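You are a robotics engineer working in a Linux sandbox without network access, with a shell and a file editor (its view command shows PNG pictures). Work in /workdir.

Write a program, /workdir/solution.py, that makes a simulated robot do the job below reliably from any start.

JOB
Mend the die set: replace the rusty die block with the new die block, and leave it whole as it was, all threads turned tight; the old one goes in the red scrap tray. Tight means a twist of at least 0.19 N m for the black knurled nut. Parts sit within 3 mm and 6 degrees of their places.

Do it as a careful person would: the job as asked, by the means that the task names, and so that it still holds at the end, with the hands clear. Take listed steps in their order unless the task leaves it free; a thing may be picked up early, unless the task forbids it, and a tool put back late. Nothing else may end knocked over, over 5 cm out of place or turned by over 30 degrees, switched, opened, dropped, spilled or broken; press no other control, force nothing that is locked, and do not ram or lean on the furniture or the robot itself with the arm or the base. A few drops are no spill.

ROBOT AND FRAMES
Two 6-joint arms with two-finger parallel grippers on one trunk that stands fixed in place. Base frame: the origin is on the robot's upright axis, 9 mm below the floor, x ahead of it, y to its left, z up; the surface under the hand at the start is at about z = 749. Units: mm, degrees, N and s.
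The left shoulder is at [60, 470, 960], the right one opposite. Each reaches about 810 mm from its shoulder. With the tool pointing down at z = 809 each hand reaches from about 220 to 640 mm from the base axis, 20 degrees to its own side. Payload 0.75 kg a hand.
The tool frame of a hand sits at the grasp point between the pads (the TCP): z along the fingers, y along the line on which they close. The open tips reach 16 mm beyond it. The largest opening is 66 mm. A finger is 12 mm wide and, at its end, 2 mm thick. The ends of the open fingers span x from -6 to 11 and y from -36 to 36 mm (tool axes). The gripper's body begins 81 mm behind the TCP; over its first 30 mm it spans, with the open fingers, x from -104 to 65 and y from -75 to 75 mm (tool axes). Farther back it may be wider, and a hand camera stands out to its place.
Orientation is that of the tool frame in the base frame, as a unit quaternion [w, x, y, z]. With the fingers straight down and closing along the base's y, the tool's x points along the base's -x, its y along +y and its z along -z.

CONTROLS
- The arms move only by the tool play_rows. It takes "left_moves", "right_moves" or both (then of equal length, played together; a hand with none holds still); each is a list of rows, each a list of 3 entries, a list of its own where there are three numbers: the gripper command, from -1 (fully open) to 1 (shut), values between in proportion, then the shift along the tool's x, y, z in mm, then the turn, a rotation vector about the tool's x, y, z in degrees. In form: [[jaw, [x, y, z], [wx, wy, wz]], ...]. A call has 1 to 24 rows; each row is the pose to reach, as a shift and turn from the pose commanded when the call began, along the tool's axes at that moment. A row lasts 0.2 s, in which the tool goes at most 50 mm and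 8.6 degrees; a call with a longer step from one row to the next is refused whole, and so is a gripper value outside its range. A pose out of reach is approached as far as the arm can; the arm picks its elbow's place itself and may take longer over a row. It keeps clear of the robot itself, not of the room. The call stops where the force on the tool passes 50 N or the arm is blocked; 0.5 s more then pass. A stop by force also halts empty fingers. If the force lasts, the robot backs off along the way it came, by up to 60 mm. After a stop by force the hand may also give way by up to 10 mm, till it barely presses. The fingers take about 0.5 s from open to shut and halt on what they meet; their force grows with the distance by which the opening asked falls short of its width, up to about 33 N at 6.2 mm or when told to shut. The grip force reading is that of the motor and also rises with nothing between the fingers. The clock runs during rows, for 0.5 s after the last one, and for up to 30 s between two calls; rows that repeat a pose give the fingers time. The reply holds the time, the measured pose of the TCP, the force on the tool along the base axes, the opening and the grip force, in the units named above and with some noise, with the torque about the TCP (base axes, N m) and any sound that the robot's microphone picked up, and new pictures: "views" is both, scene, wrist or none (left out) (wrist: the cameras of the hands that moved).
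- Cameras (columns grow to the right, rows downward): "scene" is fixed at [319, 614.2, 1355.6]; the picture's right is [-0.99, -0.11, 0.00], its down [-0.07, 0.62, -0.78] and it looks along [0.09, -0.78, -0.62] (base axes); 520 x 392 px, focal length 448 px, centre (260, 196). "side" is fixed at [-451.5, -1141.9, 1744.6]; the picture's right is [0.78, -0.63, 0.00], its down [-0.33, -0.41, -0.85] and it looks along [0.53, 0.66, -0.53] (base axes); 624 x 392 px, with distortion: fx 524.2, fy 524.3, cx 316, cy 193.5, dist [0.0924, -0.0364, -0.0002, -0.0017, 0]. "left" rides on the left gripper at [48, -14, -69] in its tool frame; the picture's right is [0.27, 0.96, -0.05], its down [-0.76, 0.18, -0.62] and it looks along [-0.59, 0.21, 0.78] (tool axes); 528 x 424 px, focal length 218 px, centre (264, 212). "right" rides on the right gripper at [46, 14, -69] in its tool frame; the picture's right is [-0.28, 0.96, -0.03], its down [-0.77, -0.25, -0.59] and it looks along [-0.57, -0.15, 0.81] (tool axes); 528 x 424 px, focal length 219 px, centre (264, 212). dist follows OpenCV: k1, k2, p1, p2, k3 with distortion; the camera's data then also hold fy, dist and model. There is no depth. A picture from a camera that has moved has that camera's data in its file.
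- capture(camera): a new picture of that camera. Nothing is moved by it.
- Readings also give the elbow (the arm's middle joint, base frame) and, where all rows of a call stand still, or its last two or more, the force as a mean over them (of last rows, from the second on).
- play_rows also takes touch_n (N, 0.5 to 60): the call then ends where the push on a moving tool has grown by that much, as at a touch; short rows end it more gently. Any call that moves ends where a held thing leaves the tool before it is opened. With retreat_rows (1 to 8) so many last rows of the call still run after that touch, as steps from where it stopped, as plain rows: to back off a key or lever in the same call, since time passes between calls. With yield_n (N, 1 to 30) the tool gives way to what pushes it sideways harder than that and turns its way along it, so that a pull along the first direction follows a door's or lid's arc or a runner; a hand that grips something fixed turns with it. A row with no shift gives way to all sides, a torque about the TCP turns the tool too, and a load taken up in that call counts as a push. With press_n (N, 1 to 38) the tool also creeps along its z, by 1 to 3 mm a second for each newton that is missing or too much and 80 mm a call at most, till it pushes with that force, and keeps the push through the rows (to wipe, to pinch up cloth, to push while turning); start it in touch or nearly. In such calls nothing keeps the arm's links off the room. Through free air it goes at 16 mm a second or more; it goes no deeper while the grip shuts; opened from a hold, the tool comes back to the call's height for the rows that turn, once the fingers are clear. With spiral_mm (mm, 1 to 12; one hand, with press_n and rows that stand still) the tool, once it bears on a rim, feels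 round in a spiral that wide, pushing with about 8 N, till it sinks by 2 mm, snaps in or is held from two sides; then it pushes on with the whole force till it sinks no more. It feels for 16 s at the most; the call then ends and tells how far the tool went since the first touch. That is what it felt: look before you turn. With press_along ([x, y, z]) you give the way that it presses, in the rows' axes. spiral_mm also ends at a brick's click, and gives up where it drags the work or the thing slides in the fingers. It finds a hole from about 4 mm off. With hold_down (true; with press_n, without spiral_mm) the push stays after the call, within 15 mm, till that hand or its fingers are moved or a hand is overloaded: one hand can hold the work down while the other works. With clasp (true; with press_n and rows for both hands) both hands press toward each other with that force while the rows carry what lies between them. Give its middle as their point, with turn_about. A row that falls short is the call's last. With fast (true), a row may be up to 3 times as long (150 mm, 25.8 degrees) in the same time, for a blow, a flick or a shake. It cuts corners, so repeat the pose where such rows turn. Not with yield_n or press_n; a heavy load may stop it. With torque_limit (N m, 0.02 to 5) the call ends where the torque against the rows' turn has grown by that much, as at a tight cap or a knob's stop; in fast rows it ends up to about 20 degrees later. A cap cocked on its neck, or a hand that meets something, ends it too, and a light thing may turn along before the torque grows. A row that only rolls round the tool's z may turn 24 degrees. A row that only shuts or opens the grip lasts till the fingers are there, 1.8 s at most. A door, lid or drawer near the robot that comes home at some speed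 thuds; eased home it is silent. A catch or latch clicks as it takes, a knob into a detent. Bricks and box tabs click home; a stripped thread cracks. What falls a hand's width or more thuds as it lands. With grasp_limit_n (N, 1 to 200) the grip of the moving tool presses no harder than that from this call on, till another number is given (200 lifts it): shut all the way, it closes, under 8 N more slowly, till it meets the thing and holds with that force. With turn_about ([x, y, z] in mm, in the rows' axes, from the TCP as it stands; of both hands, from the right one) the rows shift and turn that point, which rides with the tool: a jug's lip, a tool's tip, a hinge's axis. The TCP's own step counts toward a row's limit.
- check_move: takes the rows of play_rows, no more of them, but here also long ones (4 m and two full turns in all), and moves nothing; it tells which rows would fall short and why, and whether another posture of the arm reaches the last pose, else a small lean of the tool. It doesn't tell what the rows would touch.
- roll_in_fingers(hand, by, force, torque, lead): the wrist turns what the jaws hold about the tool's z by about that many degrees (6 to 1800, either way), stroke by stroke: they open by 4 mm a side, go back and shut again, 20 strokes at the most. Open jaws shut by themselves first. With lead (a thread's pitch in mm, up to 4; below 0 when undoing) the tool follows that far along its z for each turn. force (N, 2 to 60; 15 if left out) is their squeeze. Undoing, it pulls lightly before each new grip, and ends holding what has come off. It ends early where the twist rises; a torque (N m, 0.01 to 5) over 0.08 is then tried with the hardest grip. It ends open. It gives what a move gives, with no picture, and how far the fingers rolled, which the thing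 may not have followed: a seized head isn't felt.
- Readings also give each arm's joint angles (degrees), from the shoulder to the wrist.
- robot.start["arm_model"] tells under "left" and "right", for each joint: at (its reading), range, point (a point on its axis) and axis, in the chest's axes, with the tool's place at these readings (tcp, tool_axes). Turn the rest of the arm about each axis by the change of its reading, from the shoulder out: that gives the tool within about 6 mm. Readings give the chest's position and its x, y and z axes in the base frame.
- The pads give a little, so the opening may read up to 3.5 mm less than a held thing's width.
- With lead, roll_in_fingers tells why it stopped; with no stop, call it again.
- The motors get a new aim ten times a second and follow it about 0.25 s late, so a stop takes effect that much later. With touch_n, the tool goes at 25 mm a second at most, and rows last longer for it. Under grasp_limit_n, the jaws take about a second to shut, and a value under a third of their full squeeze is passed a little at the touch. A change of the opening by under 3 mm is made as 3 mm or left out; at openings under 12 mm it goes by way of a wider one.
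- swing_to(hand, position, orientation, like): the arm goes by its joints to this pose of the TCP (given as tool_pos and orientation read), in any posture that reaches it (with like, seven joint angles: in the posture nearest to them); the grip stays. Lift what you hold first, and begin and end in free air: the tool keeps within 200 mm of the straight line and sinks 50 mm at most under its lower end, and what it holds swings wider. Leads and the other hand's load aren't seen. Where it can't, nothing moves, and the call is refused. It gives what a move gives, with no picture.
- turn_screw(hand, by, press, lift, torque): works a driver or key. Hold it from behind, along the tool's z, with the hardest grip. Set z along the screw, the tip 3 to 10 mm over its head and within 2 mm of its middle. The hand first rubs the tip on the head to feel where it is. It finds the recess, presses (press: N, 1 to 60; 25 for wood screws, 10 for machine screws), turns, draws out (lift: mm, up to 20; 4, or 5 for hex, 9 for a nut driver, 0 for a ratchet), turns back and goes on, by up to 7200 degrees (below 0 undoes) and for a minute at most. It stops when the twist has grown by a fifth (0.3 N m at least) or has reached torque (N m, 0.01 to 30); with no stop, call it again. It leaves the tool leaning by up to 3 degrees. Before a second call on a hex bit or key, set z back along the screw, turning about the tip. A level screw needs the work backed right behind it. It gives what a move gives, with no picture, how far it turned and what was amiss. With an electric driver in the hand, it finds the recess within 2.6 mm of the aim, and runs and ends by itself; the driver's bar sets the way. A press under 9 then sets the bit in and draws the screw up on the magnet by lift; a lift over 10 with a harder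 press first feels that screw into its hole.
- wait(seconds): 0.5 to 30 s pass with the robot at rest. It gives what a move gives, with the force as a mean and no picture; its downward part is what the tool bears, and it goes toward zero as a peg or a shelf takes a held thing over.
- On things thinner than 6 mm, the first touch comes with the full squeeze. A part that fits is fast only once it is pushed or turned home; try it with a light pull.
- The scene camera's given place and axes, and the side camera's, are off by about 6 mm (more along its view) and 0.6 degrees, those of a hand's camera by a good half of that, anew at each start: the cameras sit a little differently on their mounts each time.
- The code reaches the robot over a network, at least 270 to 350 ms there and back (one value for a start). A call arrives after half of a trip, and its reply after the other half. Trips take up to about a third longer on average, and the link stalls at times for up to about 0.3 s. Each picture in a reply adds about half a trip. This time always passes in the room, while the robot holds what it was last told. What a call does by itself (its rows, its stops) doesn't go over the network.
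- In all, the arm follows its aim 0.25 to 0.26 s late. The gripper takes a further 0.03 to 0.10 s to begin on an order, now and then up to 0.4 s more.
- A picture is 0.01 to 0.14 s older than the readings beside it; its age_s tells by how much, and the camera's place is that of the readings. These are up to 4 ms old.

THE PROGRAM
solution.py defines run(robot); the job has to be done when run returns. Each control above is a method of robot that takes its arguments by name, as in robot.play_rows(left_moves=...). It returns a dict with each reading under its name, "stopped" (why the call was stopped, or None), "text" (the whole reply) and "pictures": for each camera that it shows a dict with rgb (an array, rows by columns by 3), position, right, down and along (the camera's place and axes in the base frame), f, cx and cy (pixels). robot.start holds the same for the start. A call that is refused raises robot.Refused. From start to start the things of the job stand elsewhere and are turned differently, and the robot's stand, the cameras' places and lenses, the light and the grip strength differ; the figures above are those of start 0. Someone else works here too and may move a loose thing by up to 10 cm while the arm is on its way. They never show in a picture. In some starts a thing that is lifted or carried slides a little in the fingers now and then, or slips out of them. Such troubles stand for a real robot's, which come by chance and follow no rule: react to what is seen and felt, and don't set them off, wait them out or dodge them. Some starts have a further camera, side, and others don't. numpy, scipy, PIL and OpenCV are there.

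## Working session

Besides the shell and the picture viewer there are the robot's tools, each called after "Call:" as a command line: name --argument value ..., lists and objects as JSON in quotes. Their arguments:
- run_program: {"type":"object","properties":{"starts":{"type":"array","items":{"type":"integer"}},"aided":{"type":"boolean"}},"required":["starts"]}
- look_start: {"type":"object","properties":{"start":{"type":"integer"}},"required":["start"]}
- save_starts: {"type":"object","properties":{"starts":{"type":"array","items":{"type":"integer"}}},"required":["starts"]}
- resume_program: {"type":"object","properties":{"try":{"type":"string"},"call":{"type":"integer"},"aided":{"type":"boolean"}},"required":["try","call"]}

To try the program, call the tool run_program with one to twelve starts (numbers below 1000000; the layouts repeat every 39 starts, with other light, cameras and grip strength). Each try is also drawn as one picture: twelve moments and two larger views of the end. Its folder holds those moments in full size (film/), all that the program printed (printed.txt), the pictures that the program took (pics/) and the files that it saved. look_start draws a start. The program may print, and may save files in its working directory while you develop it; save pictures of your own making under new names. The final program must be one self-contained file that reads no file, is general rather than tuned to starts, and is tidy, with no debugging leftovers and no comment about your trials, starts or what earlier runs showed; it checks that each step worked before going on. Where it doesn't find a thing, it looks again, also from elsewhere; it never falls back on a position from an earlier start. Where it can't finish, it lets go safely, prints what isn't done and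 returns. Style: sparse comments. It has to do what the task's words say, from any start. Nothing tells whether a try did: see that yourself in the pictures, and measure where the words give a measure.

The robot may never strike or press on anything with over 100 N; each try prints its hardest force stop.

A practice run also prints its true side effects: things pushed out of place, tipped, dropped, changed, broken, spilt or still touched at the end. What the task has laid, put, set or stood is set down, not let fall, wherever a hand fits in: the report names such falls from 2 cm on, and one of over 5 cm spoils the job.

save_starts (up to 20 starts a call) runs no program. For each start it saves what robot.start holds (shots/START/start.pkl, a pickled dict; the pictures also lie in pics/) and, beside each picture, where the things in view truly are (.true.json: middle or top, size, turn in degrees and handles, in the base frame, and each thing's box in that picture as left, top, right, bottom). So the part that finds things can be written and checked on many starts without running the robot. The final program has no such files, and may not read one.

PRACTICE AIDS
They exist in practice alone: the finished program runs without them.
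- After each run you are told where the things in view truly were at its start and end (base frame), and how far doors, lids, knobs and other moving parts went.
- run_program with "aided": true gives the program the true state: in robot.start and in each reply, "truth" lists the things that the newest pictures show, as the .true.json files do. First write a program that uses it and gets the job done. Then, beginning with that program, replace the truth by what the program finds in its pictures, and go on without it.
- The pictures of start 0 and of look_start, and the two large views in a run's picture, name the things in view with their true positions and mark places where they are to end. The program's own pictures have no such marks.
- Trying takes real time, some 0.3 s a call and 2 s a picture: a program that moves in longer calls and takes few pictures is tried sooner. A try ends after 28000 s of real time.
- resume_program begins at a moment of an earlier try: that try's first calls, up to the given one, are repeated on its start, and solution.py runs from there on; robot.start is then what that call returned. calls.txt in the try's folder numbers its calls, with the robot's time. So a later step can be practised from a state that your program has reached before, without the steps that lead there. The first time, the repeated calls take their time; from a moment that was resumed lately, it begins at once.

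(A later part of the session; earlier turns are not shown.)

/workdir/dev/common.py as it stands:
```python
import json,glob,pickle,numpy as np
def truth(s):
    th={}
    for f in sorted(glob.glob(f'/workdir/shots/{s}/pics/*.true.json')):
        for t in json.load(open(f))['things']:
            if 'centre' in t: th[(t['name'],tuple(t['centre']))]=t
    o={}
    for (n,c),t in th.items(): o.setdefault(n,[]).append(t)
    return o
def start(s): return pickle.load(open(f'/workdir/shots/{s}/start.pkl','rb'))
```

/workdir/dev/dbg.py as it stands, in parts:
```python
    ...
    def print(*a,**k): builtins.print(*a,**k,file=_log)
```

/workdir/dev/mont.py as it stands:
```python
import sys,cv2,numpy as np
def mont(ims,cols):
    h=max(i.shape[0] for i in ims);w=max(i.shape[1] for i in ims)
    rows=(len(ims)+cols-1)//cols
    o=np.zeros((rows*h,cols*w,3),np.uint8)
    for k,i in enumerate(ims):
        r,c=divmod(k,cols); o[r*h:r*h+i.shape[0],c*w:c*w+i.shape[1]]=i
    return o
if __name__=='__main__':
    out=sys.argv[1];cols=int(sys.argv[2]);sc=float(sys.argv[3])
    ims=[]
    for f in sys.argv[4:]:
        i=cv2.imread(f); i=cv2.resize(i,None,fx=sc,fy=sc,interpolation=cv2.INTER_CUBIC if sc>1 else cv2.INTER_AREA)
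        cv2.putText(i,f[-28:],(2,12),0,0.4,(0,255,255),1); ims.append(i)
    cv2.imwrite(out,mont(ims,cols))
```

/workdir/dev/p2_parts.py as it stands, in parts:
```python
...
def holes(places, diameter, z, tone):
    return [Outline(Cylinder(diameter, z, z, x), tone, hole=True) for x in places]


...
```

View /tmp/m1.jpg

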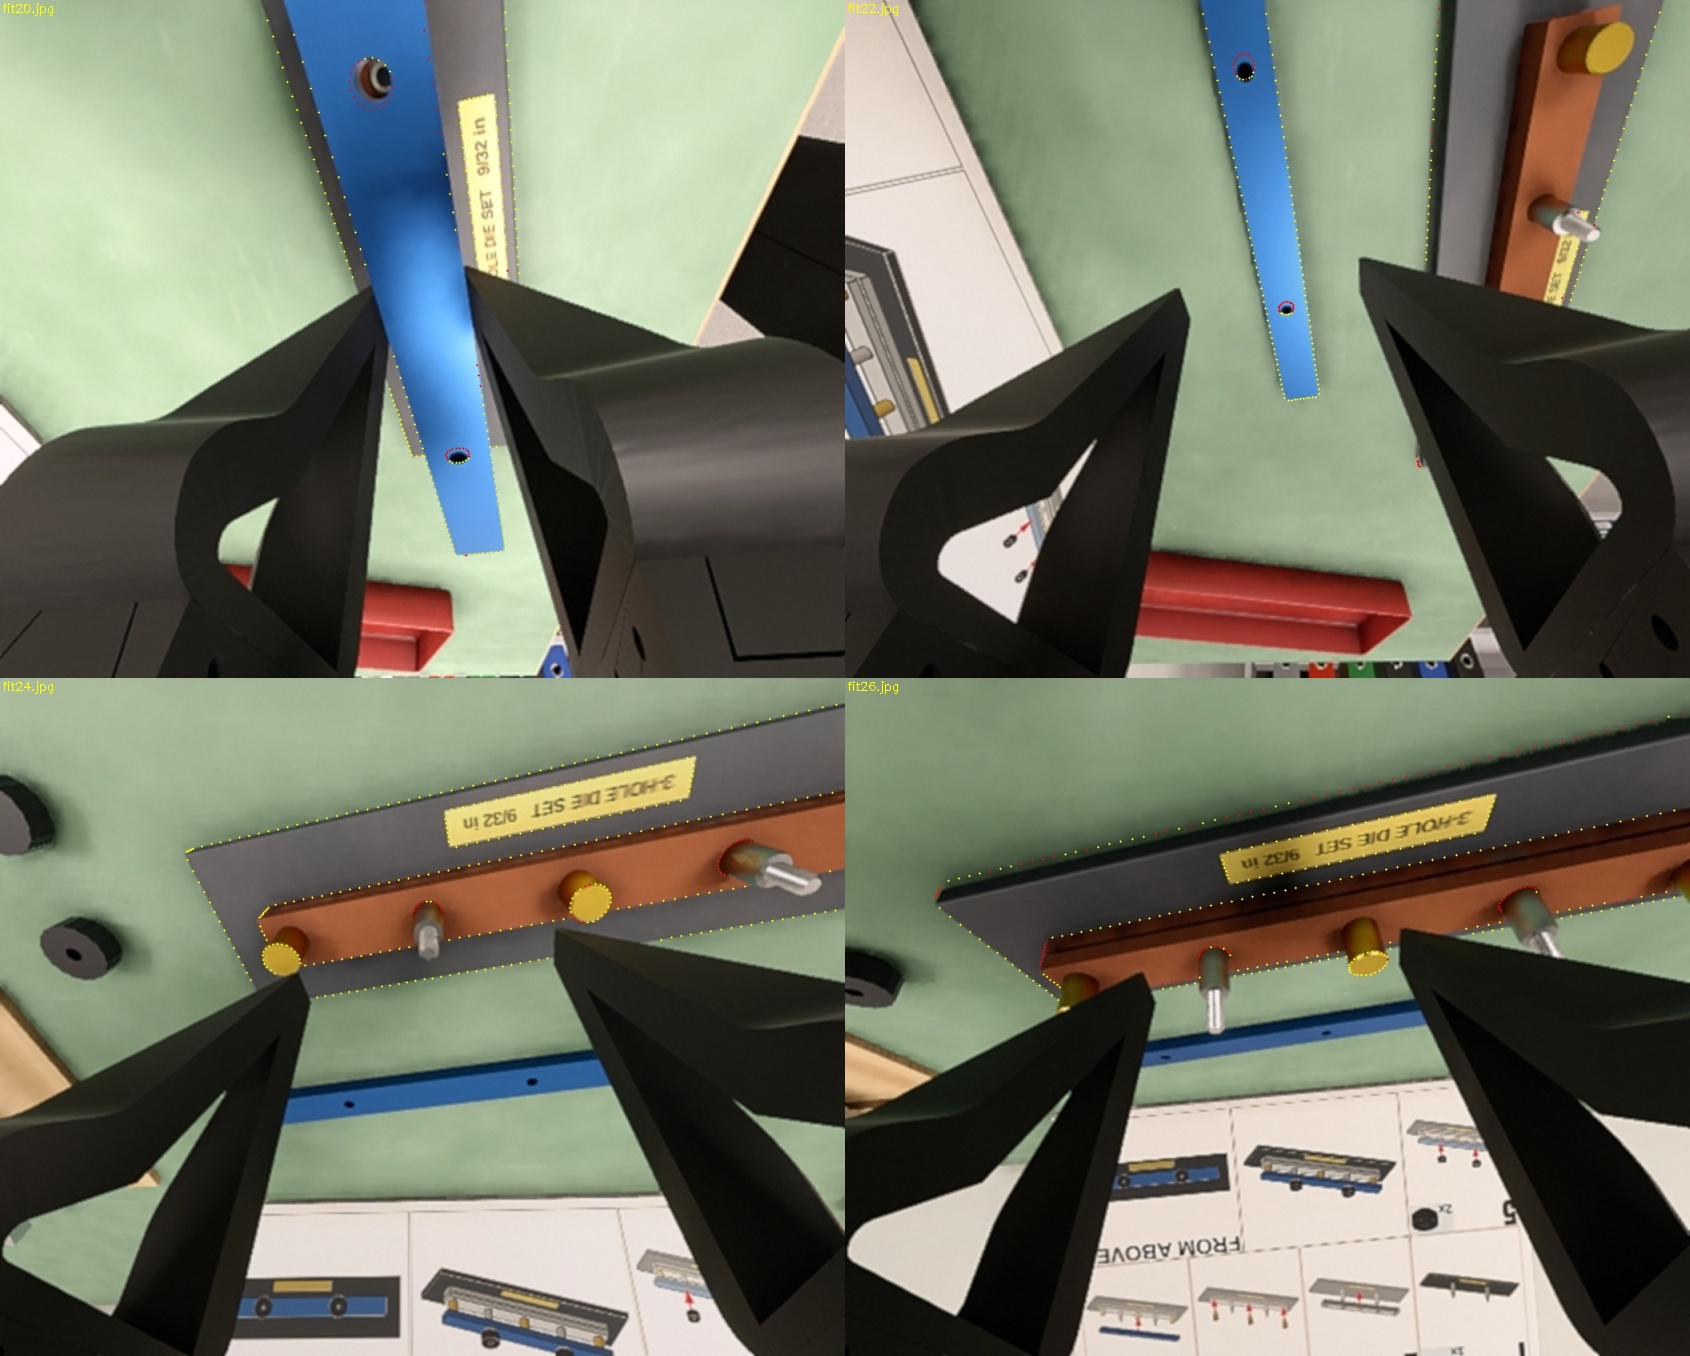

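View /tmp/m2.jpg

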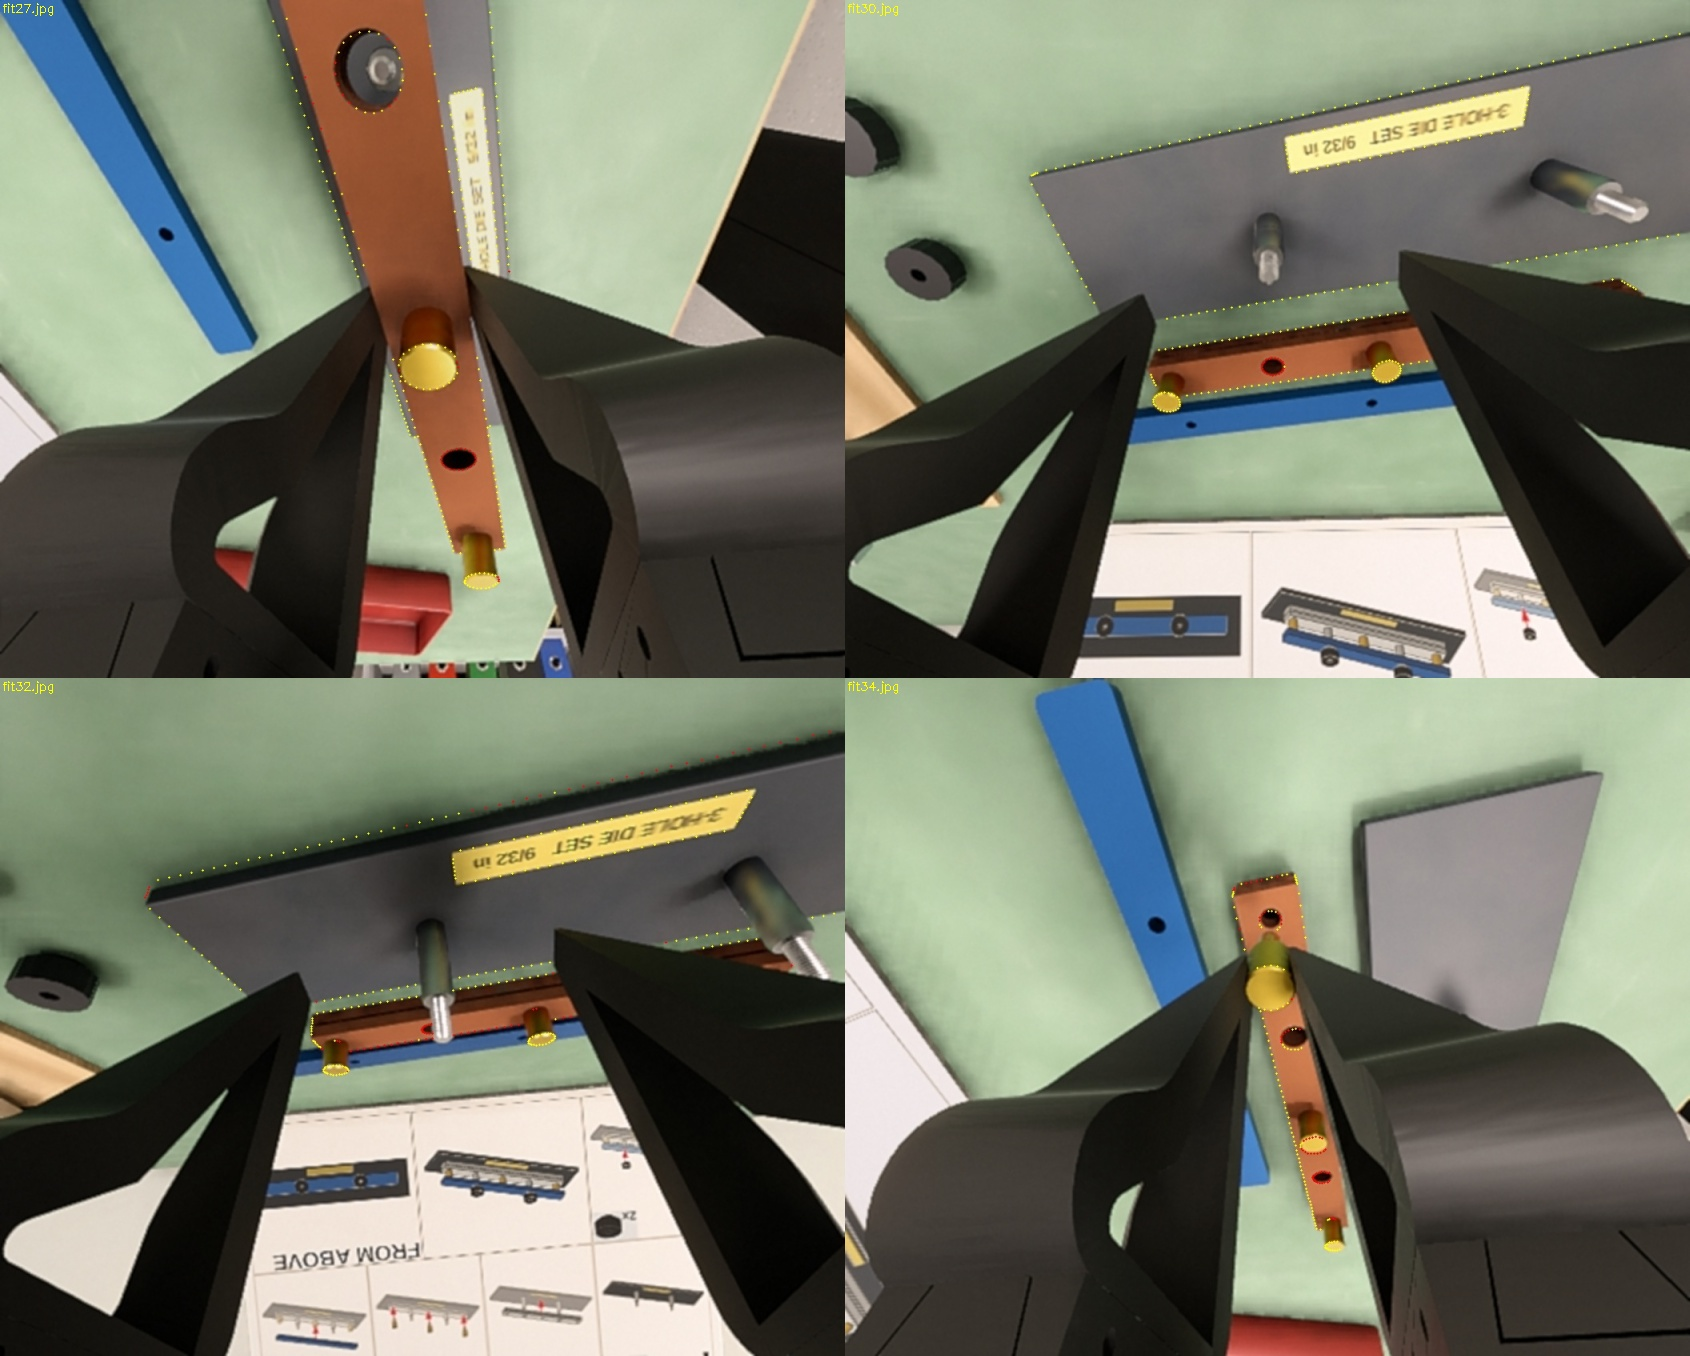

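```bash
cd /workdir && cat > dev/rect.py <<'E'
import pickle,numpy as np,cv2,sys
from numpy.linalg import inv
sys.path.insert(0,'/workdir/dev')
from mont import mont
def load(run,n):
    return pickle.load(open(f'/workdir/runs/{run}/v{n:02d}.pkl','rb'))
def rect(rgb,f,T,o,u,v,half=12,res=16,grid=2):
    g=(np.arange(2*half*res)+.5)/res-half
    P=np.array(o,float)+g[None,:,None]*np.array(u,float)-g[:,None,None]*np.array(v,float)
    C=P@T[:3,:3].T+T[:3,3]
    px=(C[...,:2]/C[...,2:]*f+[263.5,211.5]).astype(np.float32)
    im=cv2.remap(rgb[...,::-1].copy(),px,None,cv2.INTER_CUBIC)
    im=(255*(im/255.)**.7).astype(np.uint8)
    for a in range(0,2*half+1,grid):
        for b in range(0,2*half+1,grid):
            cv2.circle(im,(a*res,b*res),2 if (a==half or b==half) else 1,(0,255,0),-1)
    return im
def side(rgb,f,T,o,**k):
    e=inv(T)[:3,3]-o; u=np.cross([0,0,1],e);u/=np.linalg.norm(u)
    return rect(rgb,f,T,o,u,[0,0,1],**k)
if __name__=='__main__':
    ims=[]
    def get(n,name,i=0):
        rgb,f,D=load('009_start13',n); return rgb,f,[T for (a,b),T in D.items() if a==name][i]
    for n,name,o in ((20,'retainer',[-54,0,9]),(20,'retainer',[54,0,9]),(22,'retainer',[-54,0,9]),(22,'retainer',[54,0,9]),(27,'old',[-54,0,15]),(27,'old',[54,0,15]),(34,'old',[108,0,15]),(34,'old',[54,0,15])):
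        ims.append(rect(*get(n,name),o,[1,0,0],[0,1,0]))
    for n,o in ((32,[54,0,48]),(32,[-54,0,48]),(26,[54,0,48]),(30,[-54,0,48])):
        ims.append(side(*get(n,'sole'),np.array(o)))
    cv2.imwrite('/tmp/m.png',mont(ims,4))
E
python3 dev/rect.py
```

```text
(no output)
```

View /tmp/m.png

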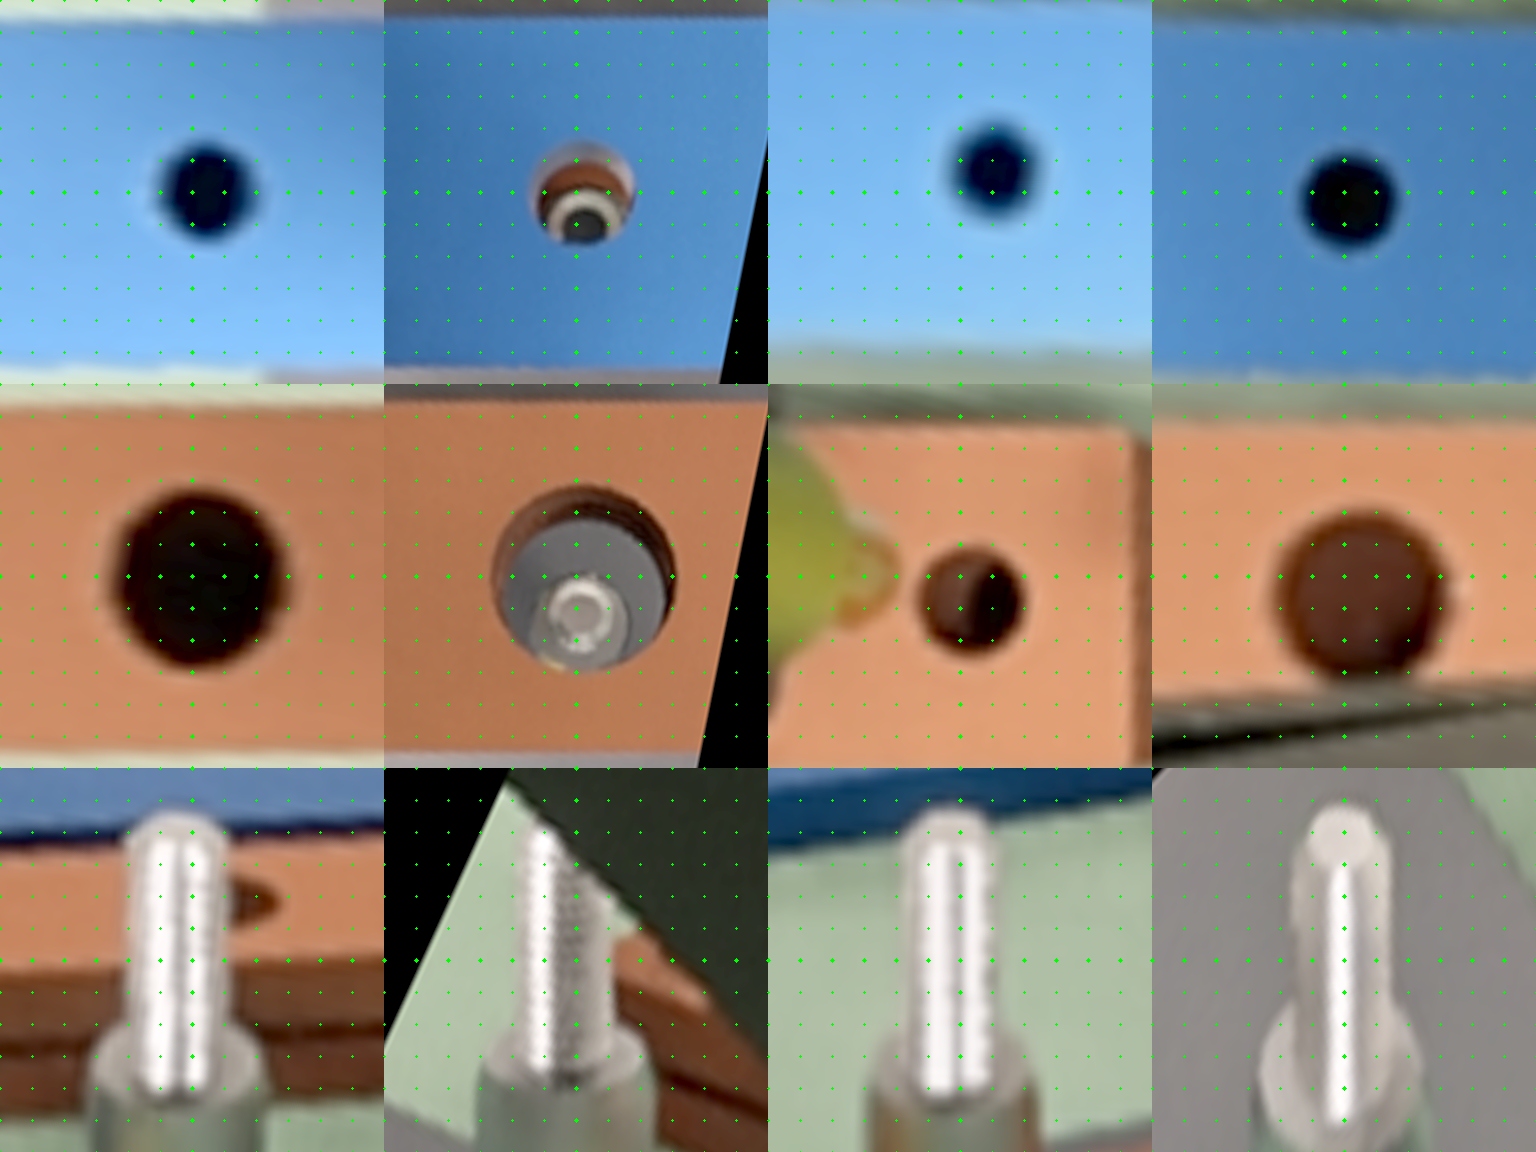

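```bash
cd /workdir
head -c 1500 dev/lst.txt; cat > dev/plan_draw.py <<'E'
import sys; sys.path.insert(0,'/workdir/dev')
from common import *; from mont import mont; import cv2,collections
names=collections.Counter();ims=[]
for s in range(40):
    T=truth(s);im=np.full((200,380,3),255,np.uint8)
    P=lambda x,y:(int(190-y/4),int(215-x/4))
    for sy in(470,-470): cv2.circle(im,P(60,sy),int(585/4),(200,200,200))
    for n,l in T.items():
        names[n]+=1
        for t in l:
            if 'size' not in t: continue
            a=np.radians(t.get('yaw',0));c=np.array(t['centre'][:2]);R=np.array([[np.cos(a),-np.sin(a)],[np.sin(a),np.cos(a)]])
            pts=[P(*(c+R@(np.array(t['size'][:2])*[i,j]/2))) for i,j in((1,1),(1,-1),(-1,-1),(-1,1))]
            col=(0,0,255) if 'tray' in n else (255,0,0) if 'new' in n else (0,0,0) if 'sole' in n else (0,150,200)
            cv2.polylines(im,[np.array(pts)],True,col)
    cv2.putText(im,str(s),(2,14),0,.5,(0,0,0));cv2.rectangle(im,(0,0),(379,199),(0,0,0));ims.append(im)
print(names);cv2.imwrite('/tmp/m.png',mont(ims,5))
E
python3 dev/plan_draw.py; python3 - <<'E'
import sys; sys.path.insert(0,'/workdir/dev')
from rect import *
ims=[]
for n in (22,23,24,25,28,29,31,33):
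    rgb,f,D=load('009_start13',n); ims.append(cv2.resize((255*(rgb[...,::-1]/255.)**.6).astype(np.uint8),None,fx=.9,fy=.9))
cv2.imwrite('/tmp/m2.jpg',mont(ims,4))
E
```

```text
== 0 ['scene', 'right', 'left', 'side'] [285.2, 53.3, 1060.0] [305.7, -179.9, 1072.9] [ 319.   614.2 1355.6] 447.8
    black knurled nut [448, -150, 808] [26, 26, 15] -82.0 0 [801.0, 815.0]
    black knurled nut [515, -67, 808] [26, 26, 15] 139.0 0 [800.0, 815.0]
    blue retainer [481, -109, 795] [241, 22, 9] -129.0 0 [791.0, 800.0]
    die set sole [481, -109, 777] [281, 71, 56] -129.0 0 [749.0, 805.0]
    new die block [430, -345, 768] [234, 22, 15] 148.0 3 [755.0, 780.0]
    punch pin [414, -192, 775] [13, 13, 30] -129.0 0 [760.0, 790.0]
    red scrap tray [439, 141, 767] [129, 287, 35] -103.0 0 [749.0, 784.0]
    rusty die block [481, -109, 767] [234, 22, 15] -129.0 0 [759.0, 774.0]
    spares board [387, -402, 760] [228, 277, 21] -98.0 0 [749.0, 770.0]
== 1 ['scene', 'right', 'left', 'side'] [273.3, 98.7, 1080.3] [266.6, -114.3, 1064.3] [   34.5 -1062.8  1519.1] 538.5
    black knurled nut [409, -7, 810] [28, 28, 16] 53.0 0 [802.0, 818.0]
    black knurled nut [480, -100, 811] [28, 28, 16] 63.0 0 [803.0, 819.0]
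    blue retainer [444, -53, 797] [264, 24, 10] -53.0 0 [792.0, 802.0]
    die set sole [444, -53, 777] [307, 78, 61] -53.0 0 [747.0, 808.0]
    new die block [381, -412, 768] [255, 24, 16] 4.0 6 [745.0, 790.0]
    red scrap tray [490, 208, 766] [141, 313, 38] -78.0 0 [747.0, 785.0]
    rusty die block [444, -53, 766] [255, 24, 16] -53.0 0 [758.0, 774.0]
== 2 ['scene', 'right', 'left', 'side'] [329.6, 130.6, 1039.1] [367.9, -199.5, 1042.4] [ -64.6 -729.3 1373.6] Counter({'die set sole': 40, 'new die block': 40, 'blue retainer': 40, 'black knurled nut': 40, 'rusty die block': 40, 'red scrap tray': 40, 'spares board': 31, 'punch pin': 29, 'die set leaflet': 25})
```

View /tmp/m.png

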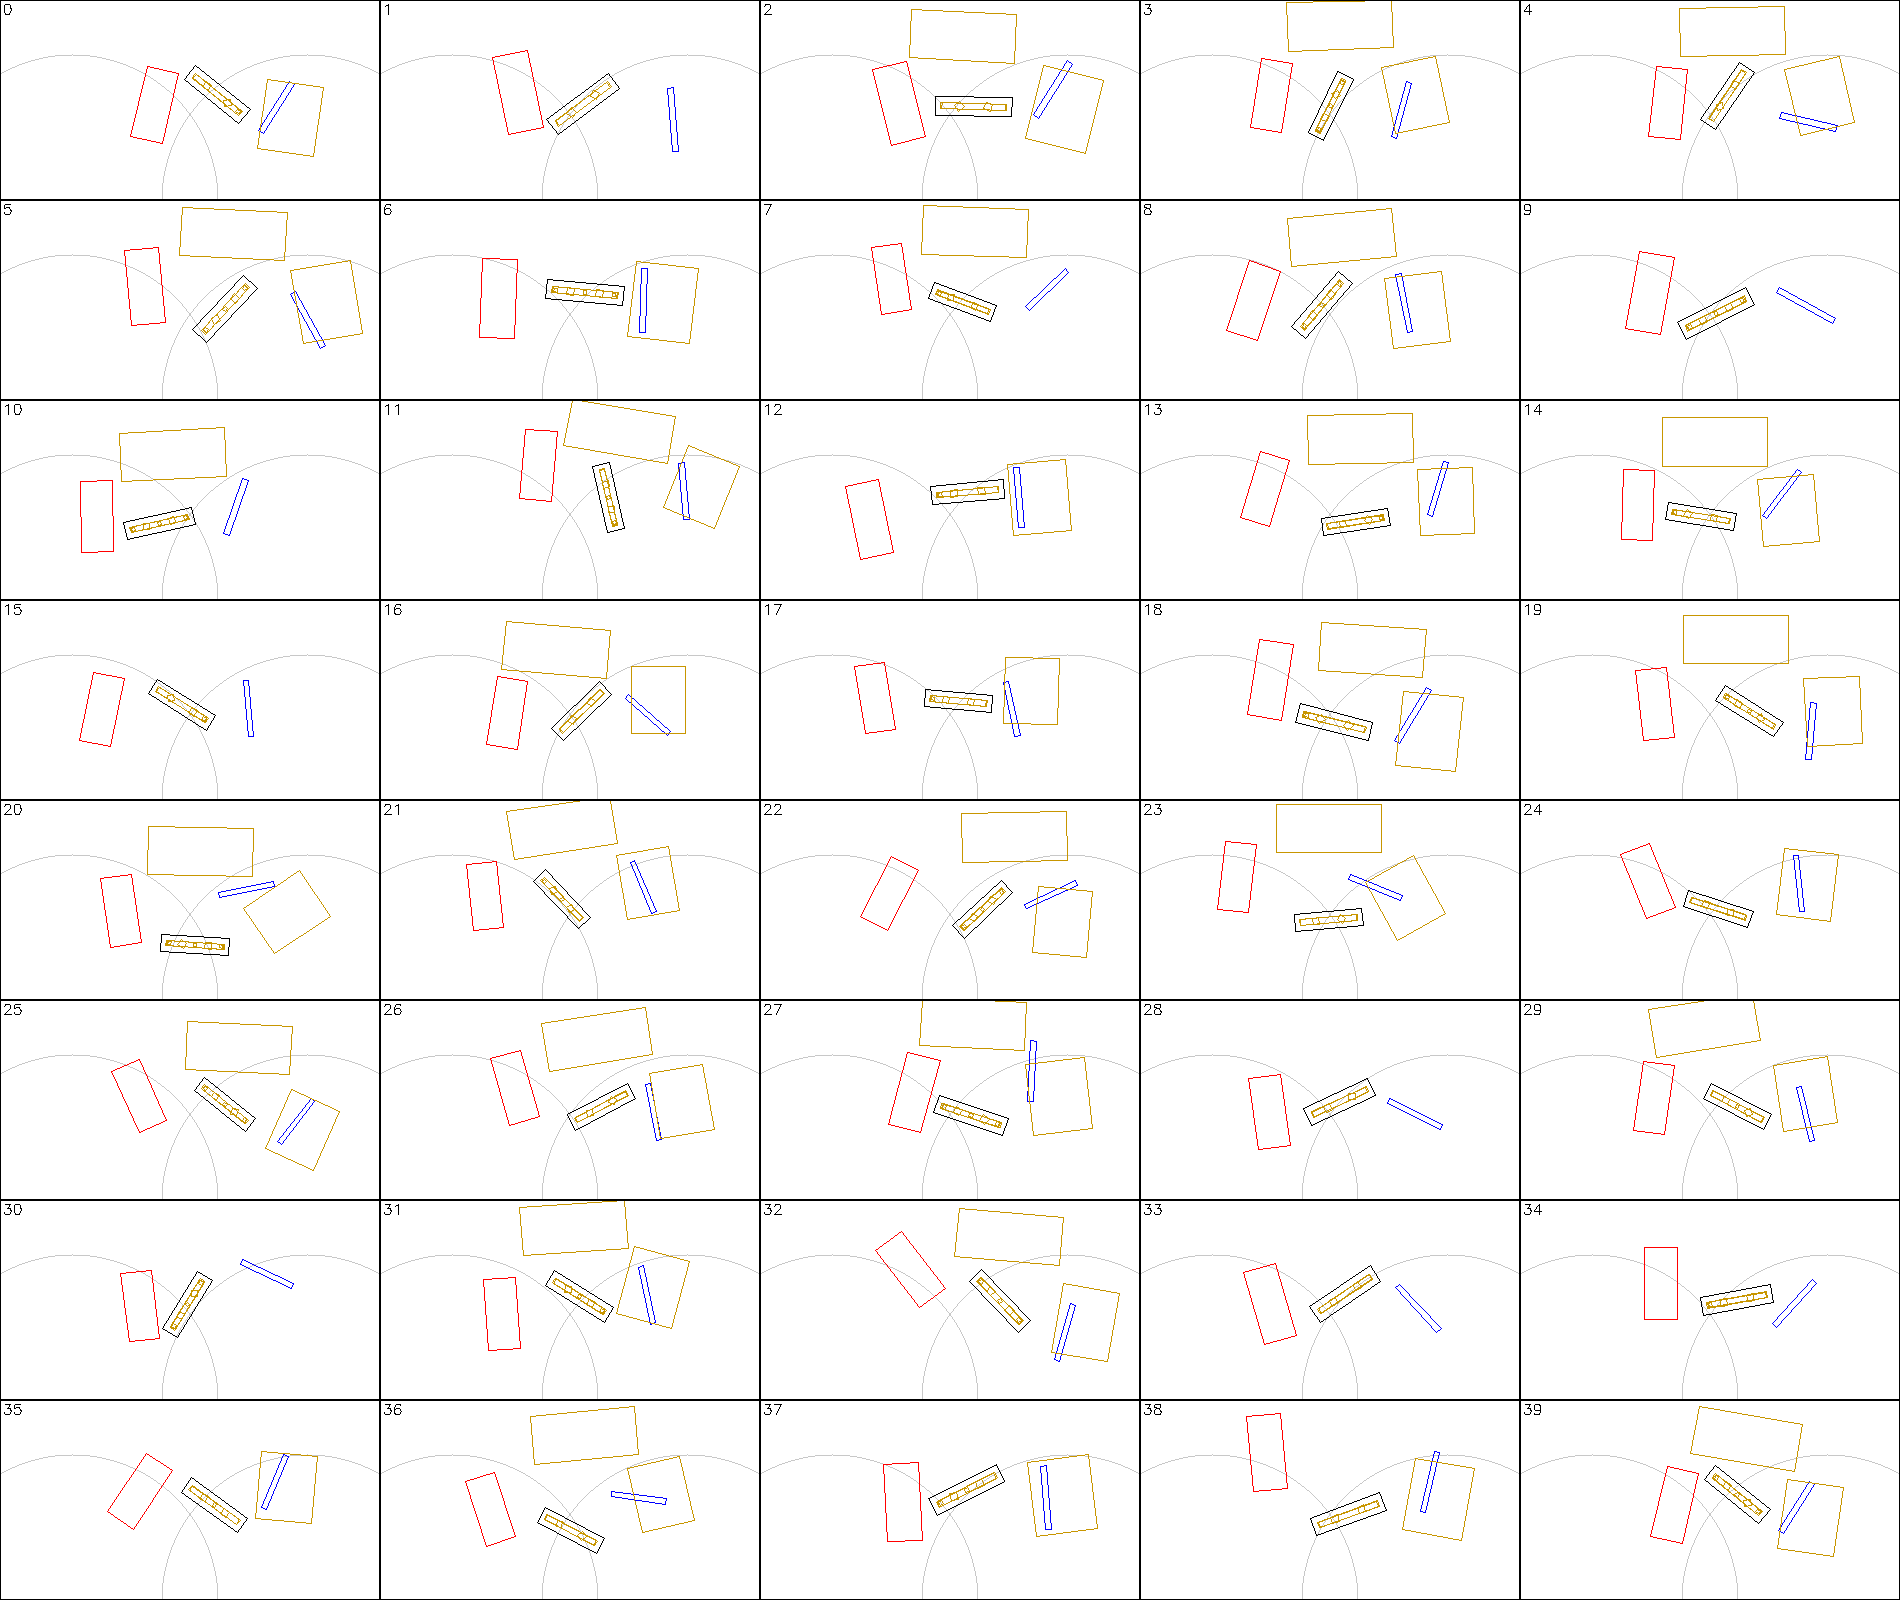

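View /tmp/m2.jpg

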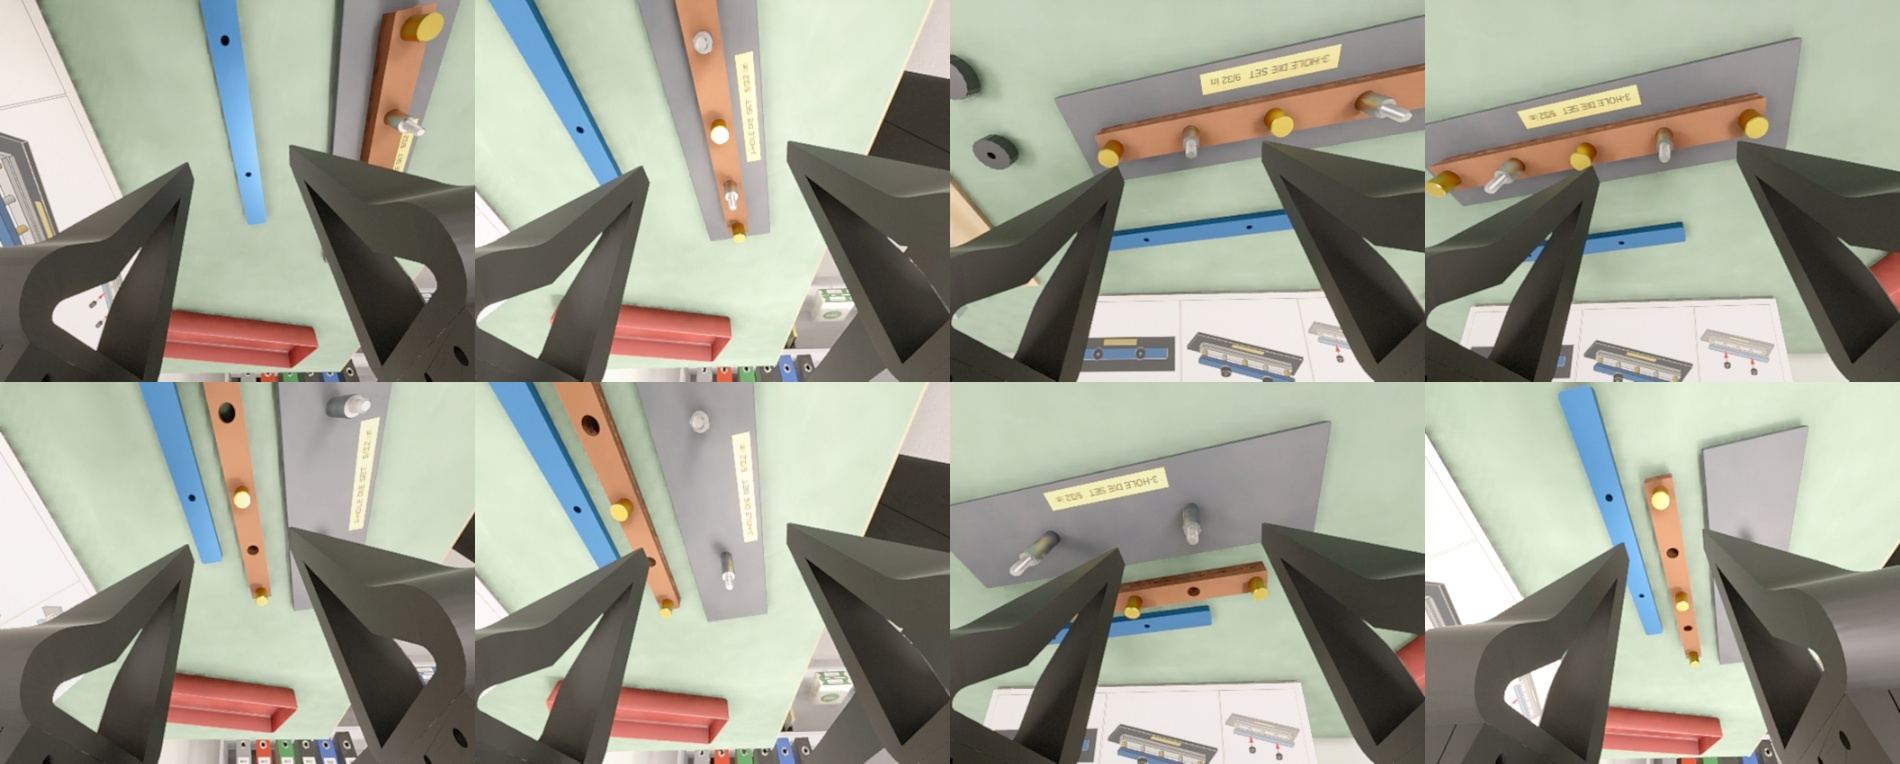

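```bash
cd /workdir && python3 - <<'E'
import sys; sys.path.insert(0,'/workdir/dev')
from rect import *
ims=[]
def g(im): return (255*(im[...,::-1]/255.)**.55).astype(np.uint8)
rgb,f,D=load('009_start13',22); ims.append(cv2.resize(g(rgb[0:200,380:528]),None,fx=4,fy=4,interpolation=cv2.INTER_CUBIC))
rgb,f,D=load('009_start13',26); ims.append(cv2.resize(g(np.rot90(rgb[100:248,100:300])),None,fx=4,fy=4,interpolation=cv2.INTER_CUBIC))
rgb,f,D=load('009_start13',34); ims.append(cv2.resize(g(rgb[100:200,230:304]),None,fx=8,fy=8,interpolation=cv2.INTER_CUBIC))
cv2.imwrite('/tmp/m2.jpg',mont(ims,3))
E
python3 - <<'E'
import sys; sys.path.insert(0,'/workdir/dev')
from common import *
print([(truth(s)['new die block'][0]['yaw'],truth(s)['rusty die block'][0]['yaw']) for s in range(40)])
print(truth(0)['new die block'],truth(0)['rusty die block'])
import json
print(json.load(open('/workdir/shots/0/pics/000_scene.true.json')).keys())
print([t for t in json.load(open('/workdir/shots/0/pics/000_scene.true.json'))['things'] if 'centre' not in t])
E
ls shots/0/pics
```

```text
[(148.0, -129.0), (4.0, -53.0), (-32.0, -91.0), (165.0, -26.0), (77.0, -34.0), (-151.0, -43.0), (178.0, -95.0), (134.0, -110.0), (11.0, -40.0), (61.0, -63.0), (161.0, -77.0), (5.0, -167.0), (-175.0, -85.0), (-17.0, -81.0), (-37.0, -99.0), (-175.0, -122.0), (49.0, -46.0), (12.0, -95.0), (149.0, -104.0), (175.0, -122.0), (-79.0, -94.0), (-157.0, -136.0), (115.0, -47.0), (-112.0, -85.0), (6.0, -108.0), (142.0, -129.0), (-169.0, -62.0), (177.0, -108.0), (-116.0, -65.0), (13.0, -118.0), (65.0, -32.0), (-168.0, -122.0), (164.0, -136.0), (43.0, -56.0), (137.0, -80.0), (-22.0, -126.0), (82.0, -118.0), (-176.0, -63.0), (167.0, -70.0), (148.0, -129.0)]
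[{'name': 'new die block', 'centre': [430.0, -345.0, 768.0], 'size': [234.0, 22.0, 15.0], 'yaw': 148.0, 'tilt': 3, 'foot_top_z': [755.0, 780.0], 'box': [340, 254, 422, 271]}] [{'name': 'rusty die block', 'centre': [481.0, -109.0, 767.0], 'size': [234.0, 22.0, 15.0], 'yaw': -129.0, 'tilt': 0, 'foot_top_z': [759.0, 774.0], 'box': [336, 201, 345, 243]}]
dict_keys(['time_s', 'things'])
[{'name': 'red scrap tray', 'top': [439.0, 141.0, 753.0], 'size': [119.0, 277.0], 'yaw': -103.0}]
000_left.json
000_left.png
000_left.true.json
000_right.json
000_right.png
000_right.true.json
000_scene.json
000_scene.png
000_scene.true.json
000_side.json
000_side.png
000_side.true.json
```

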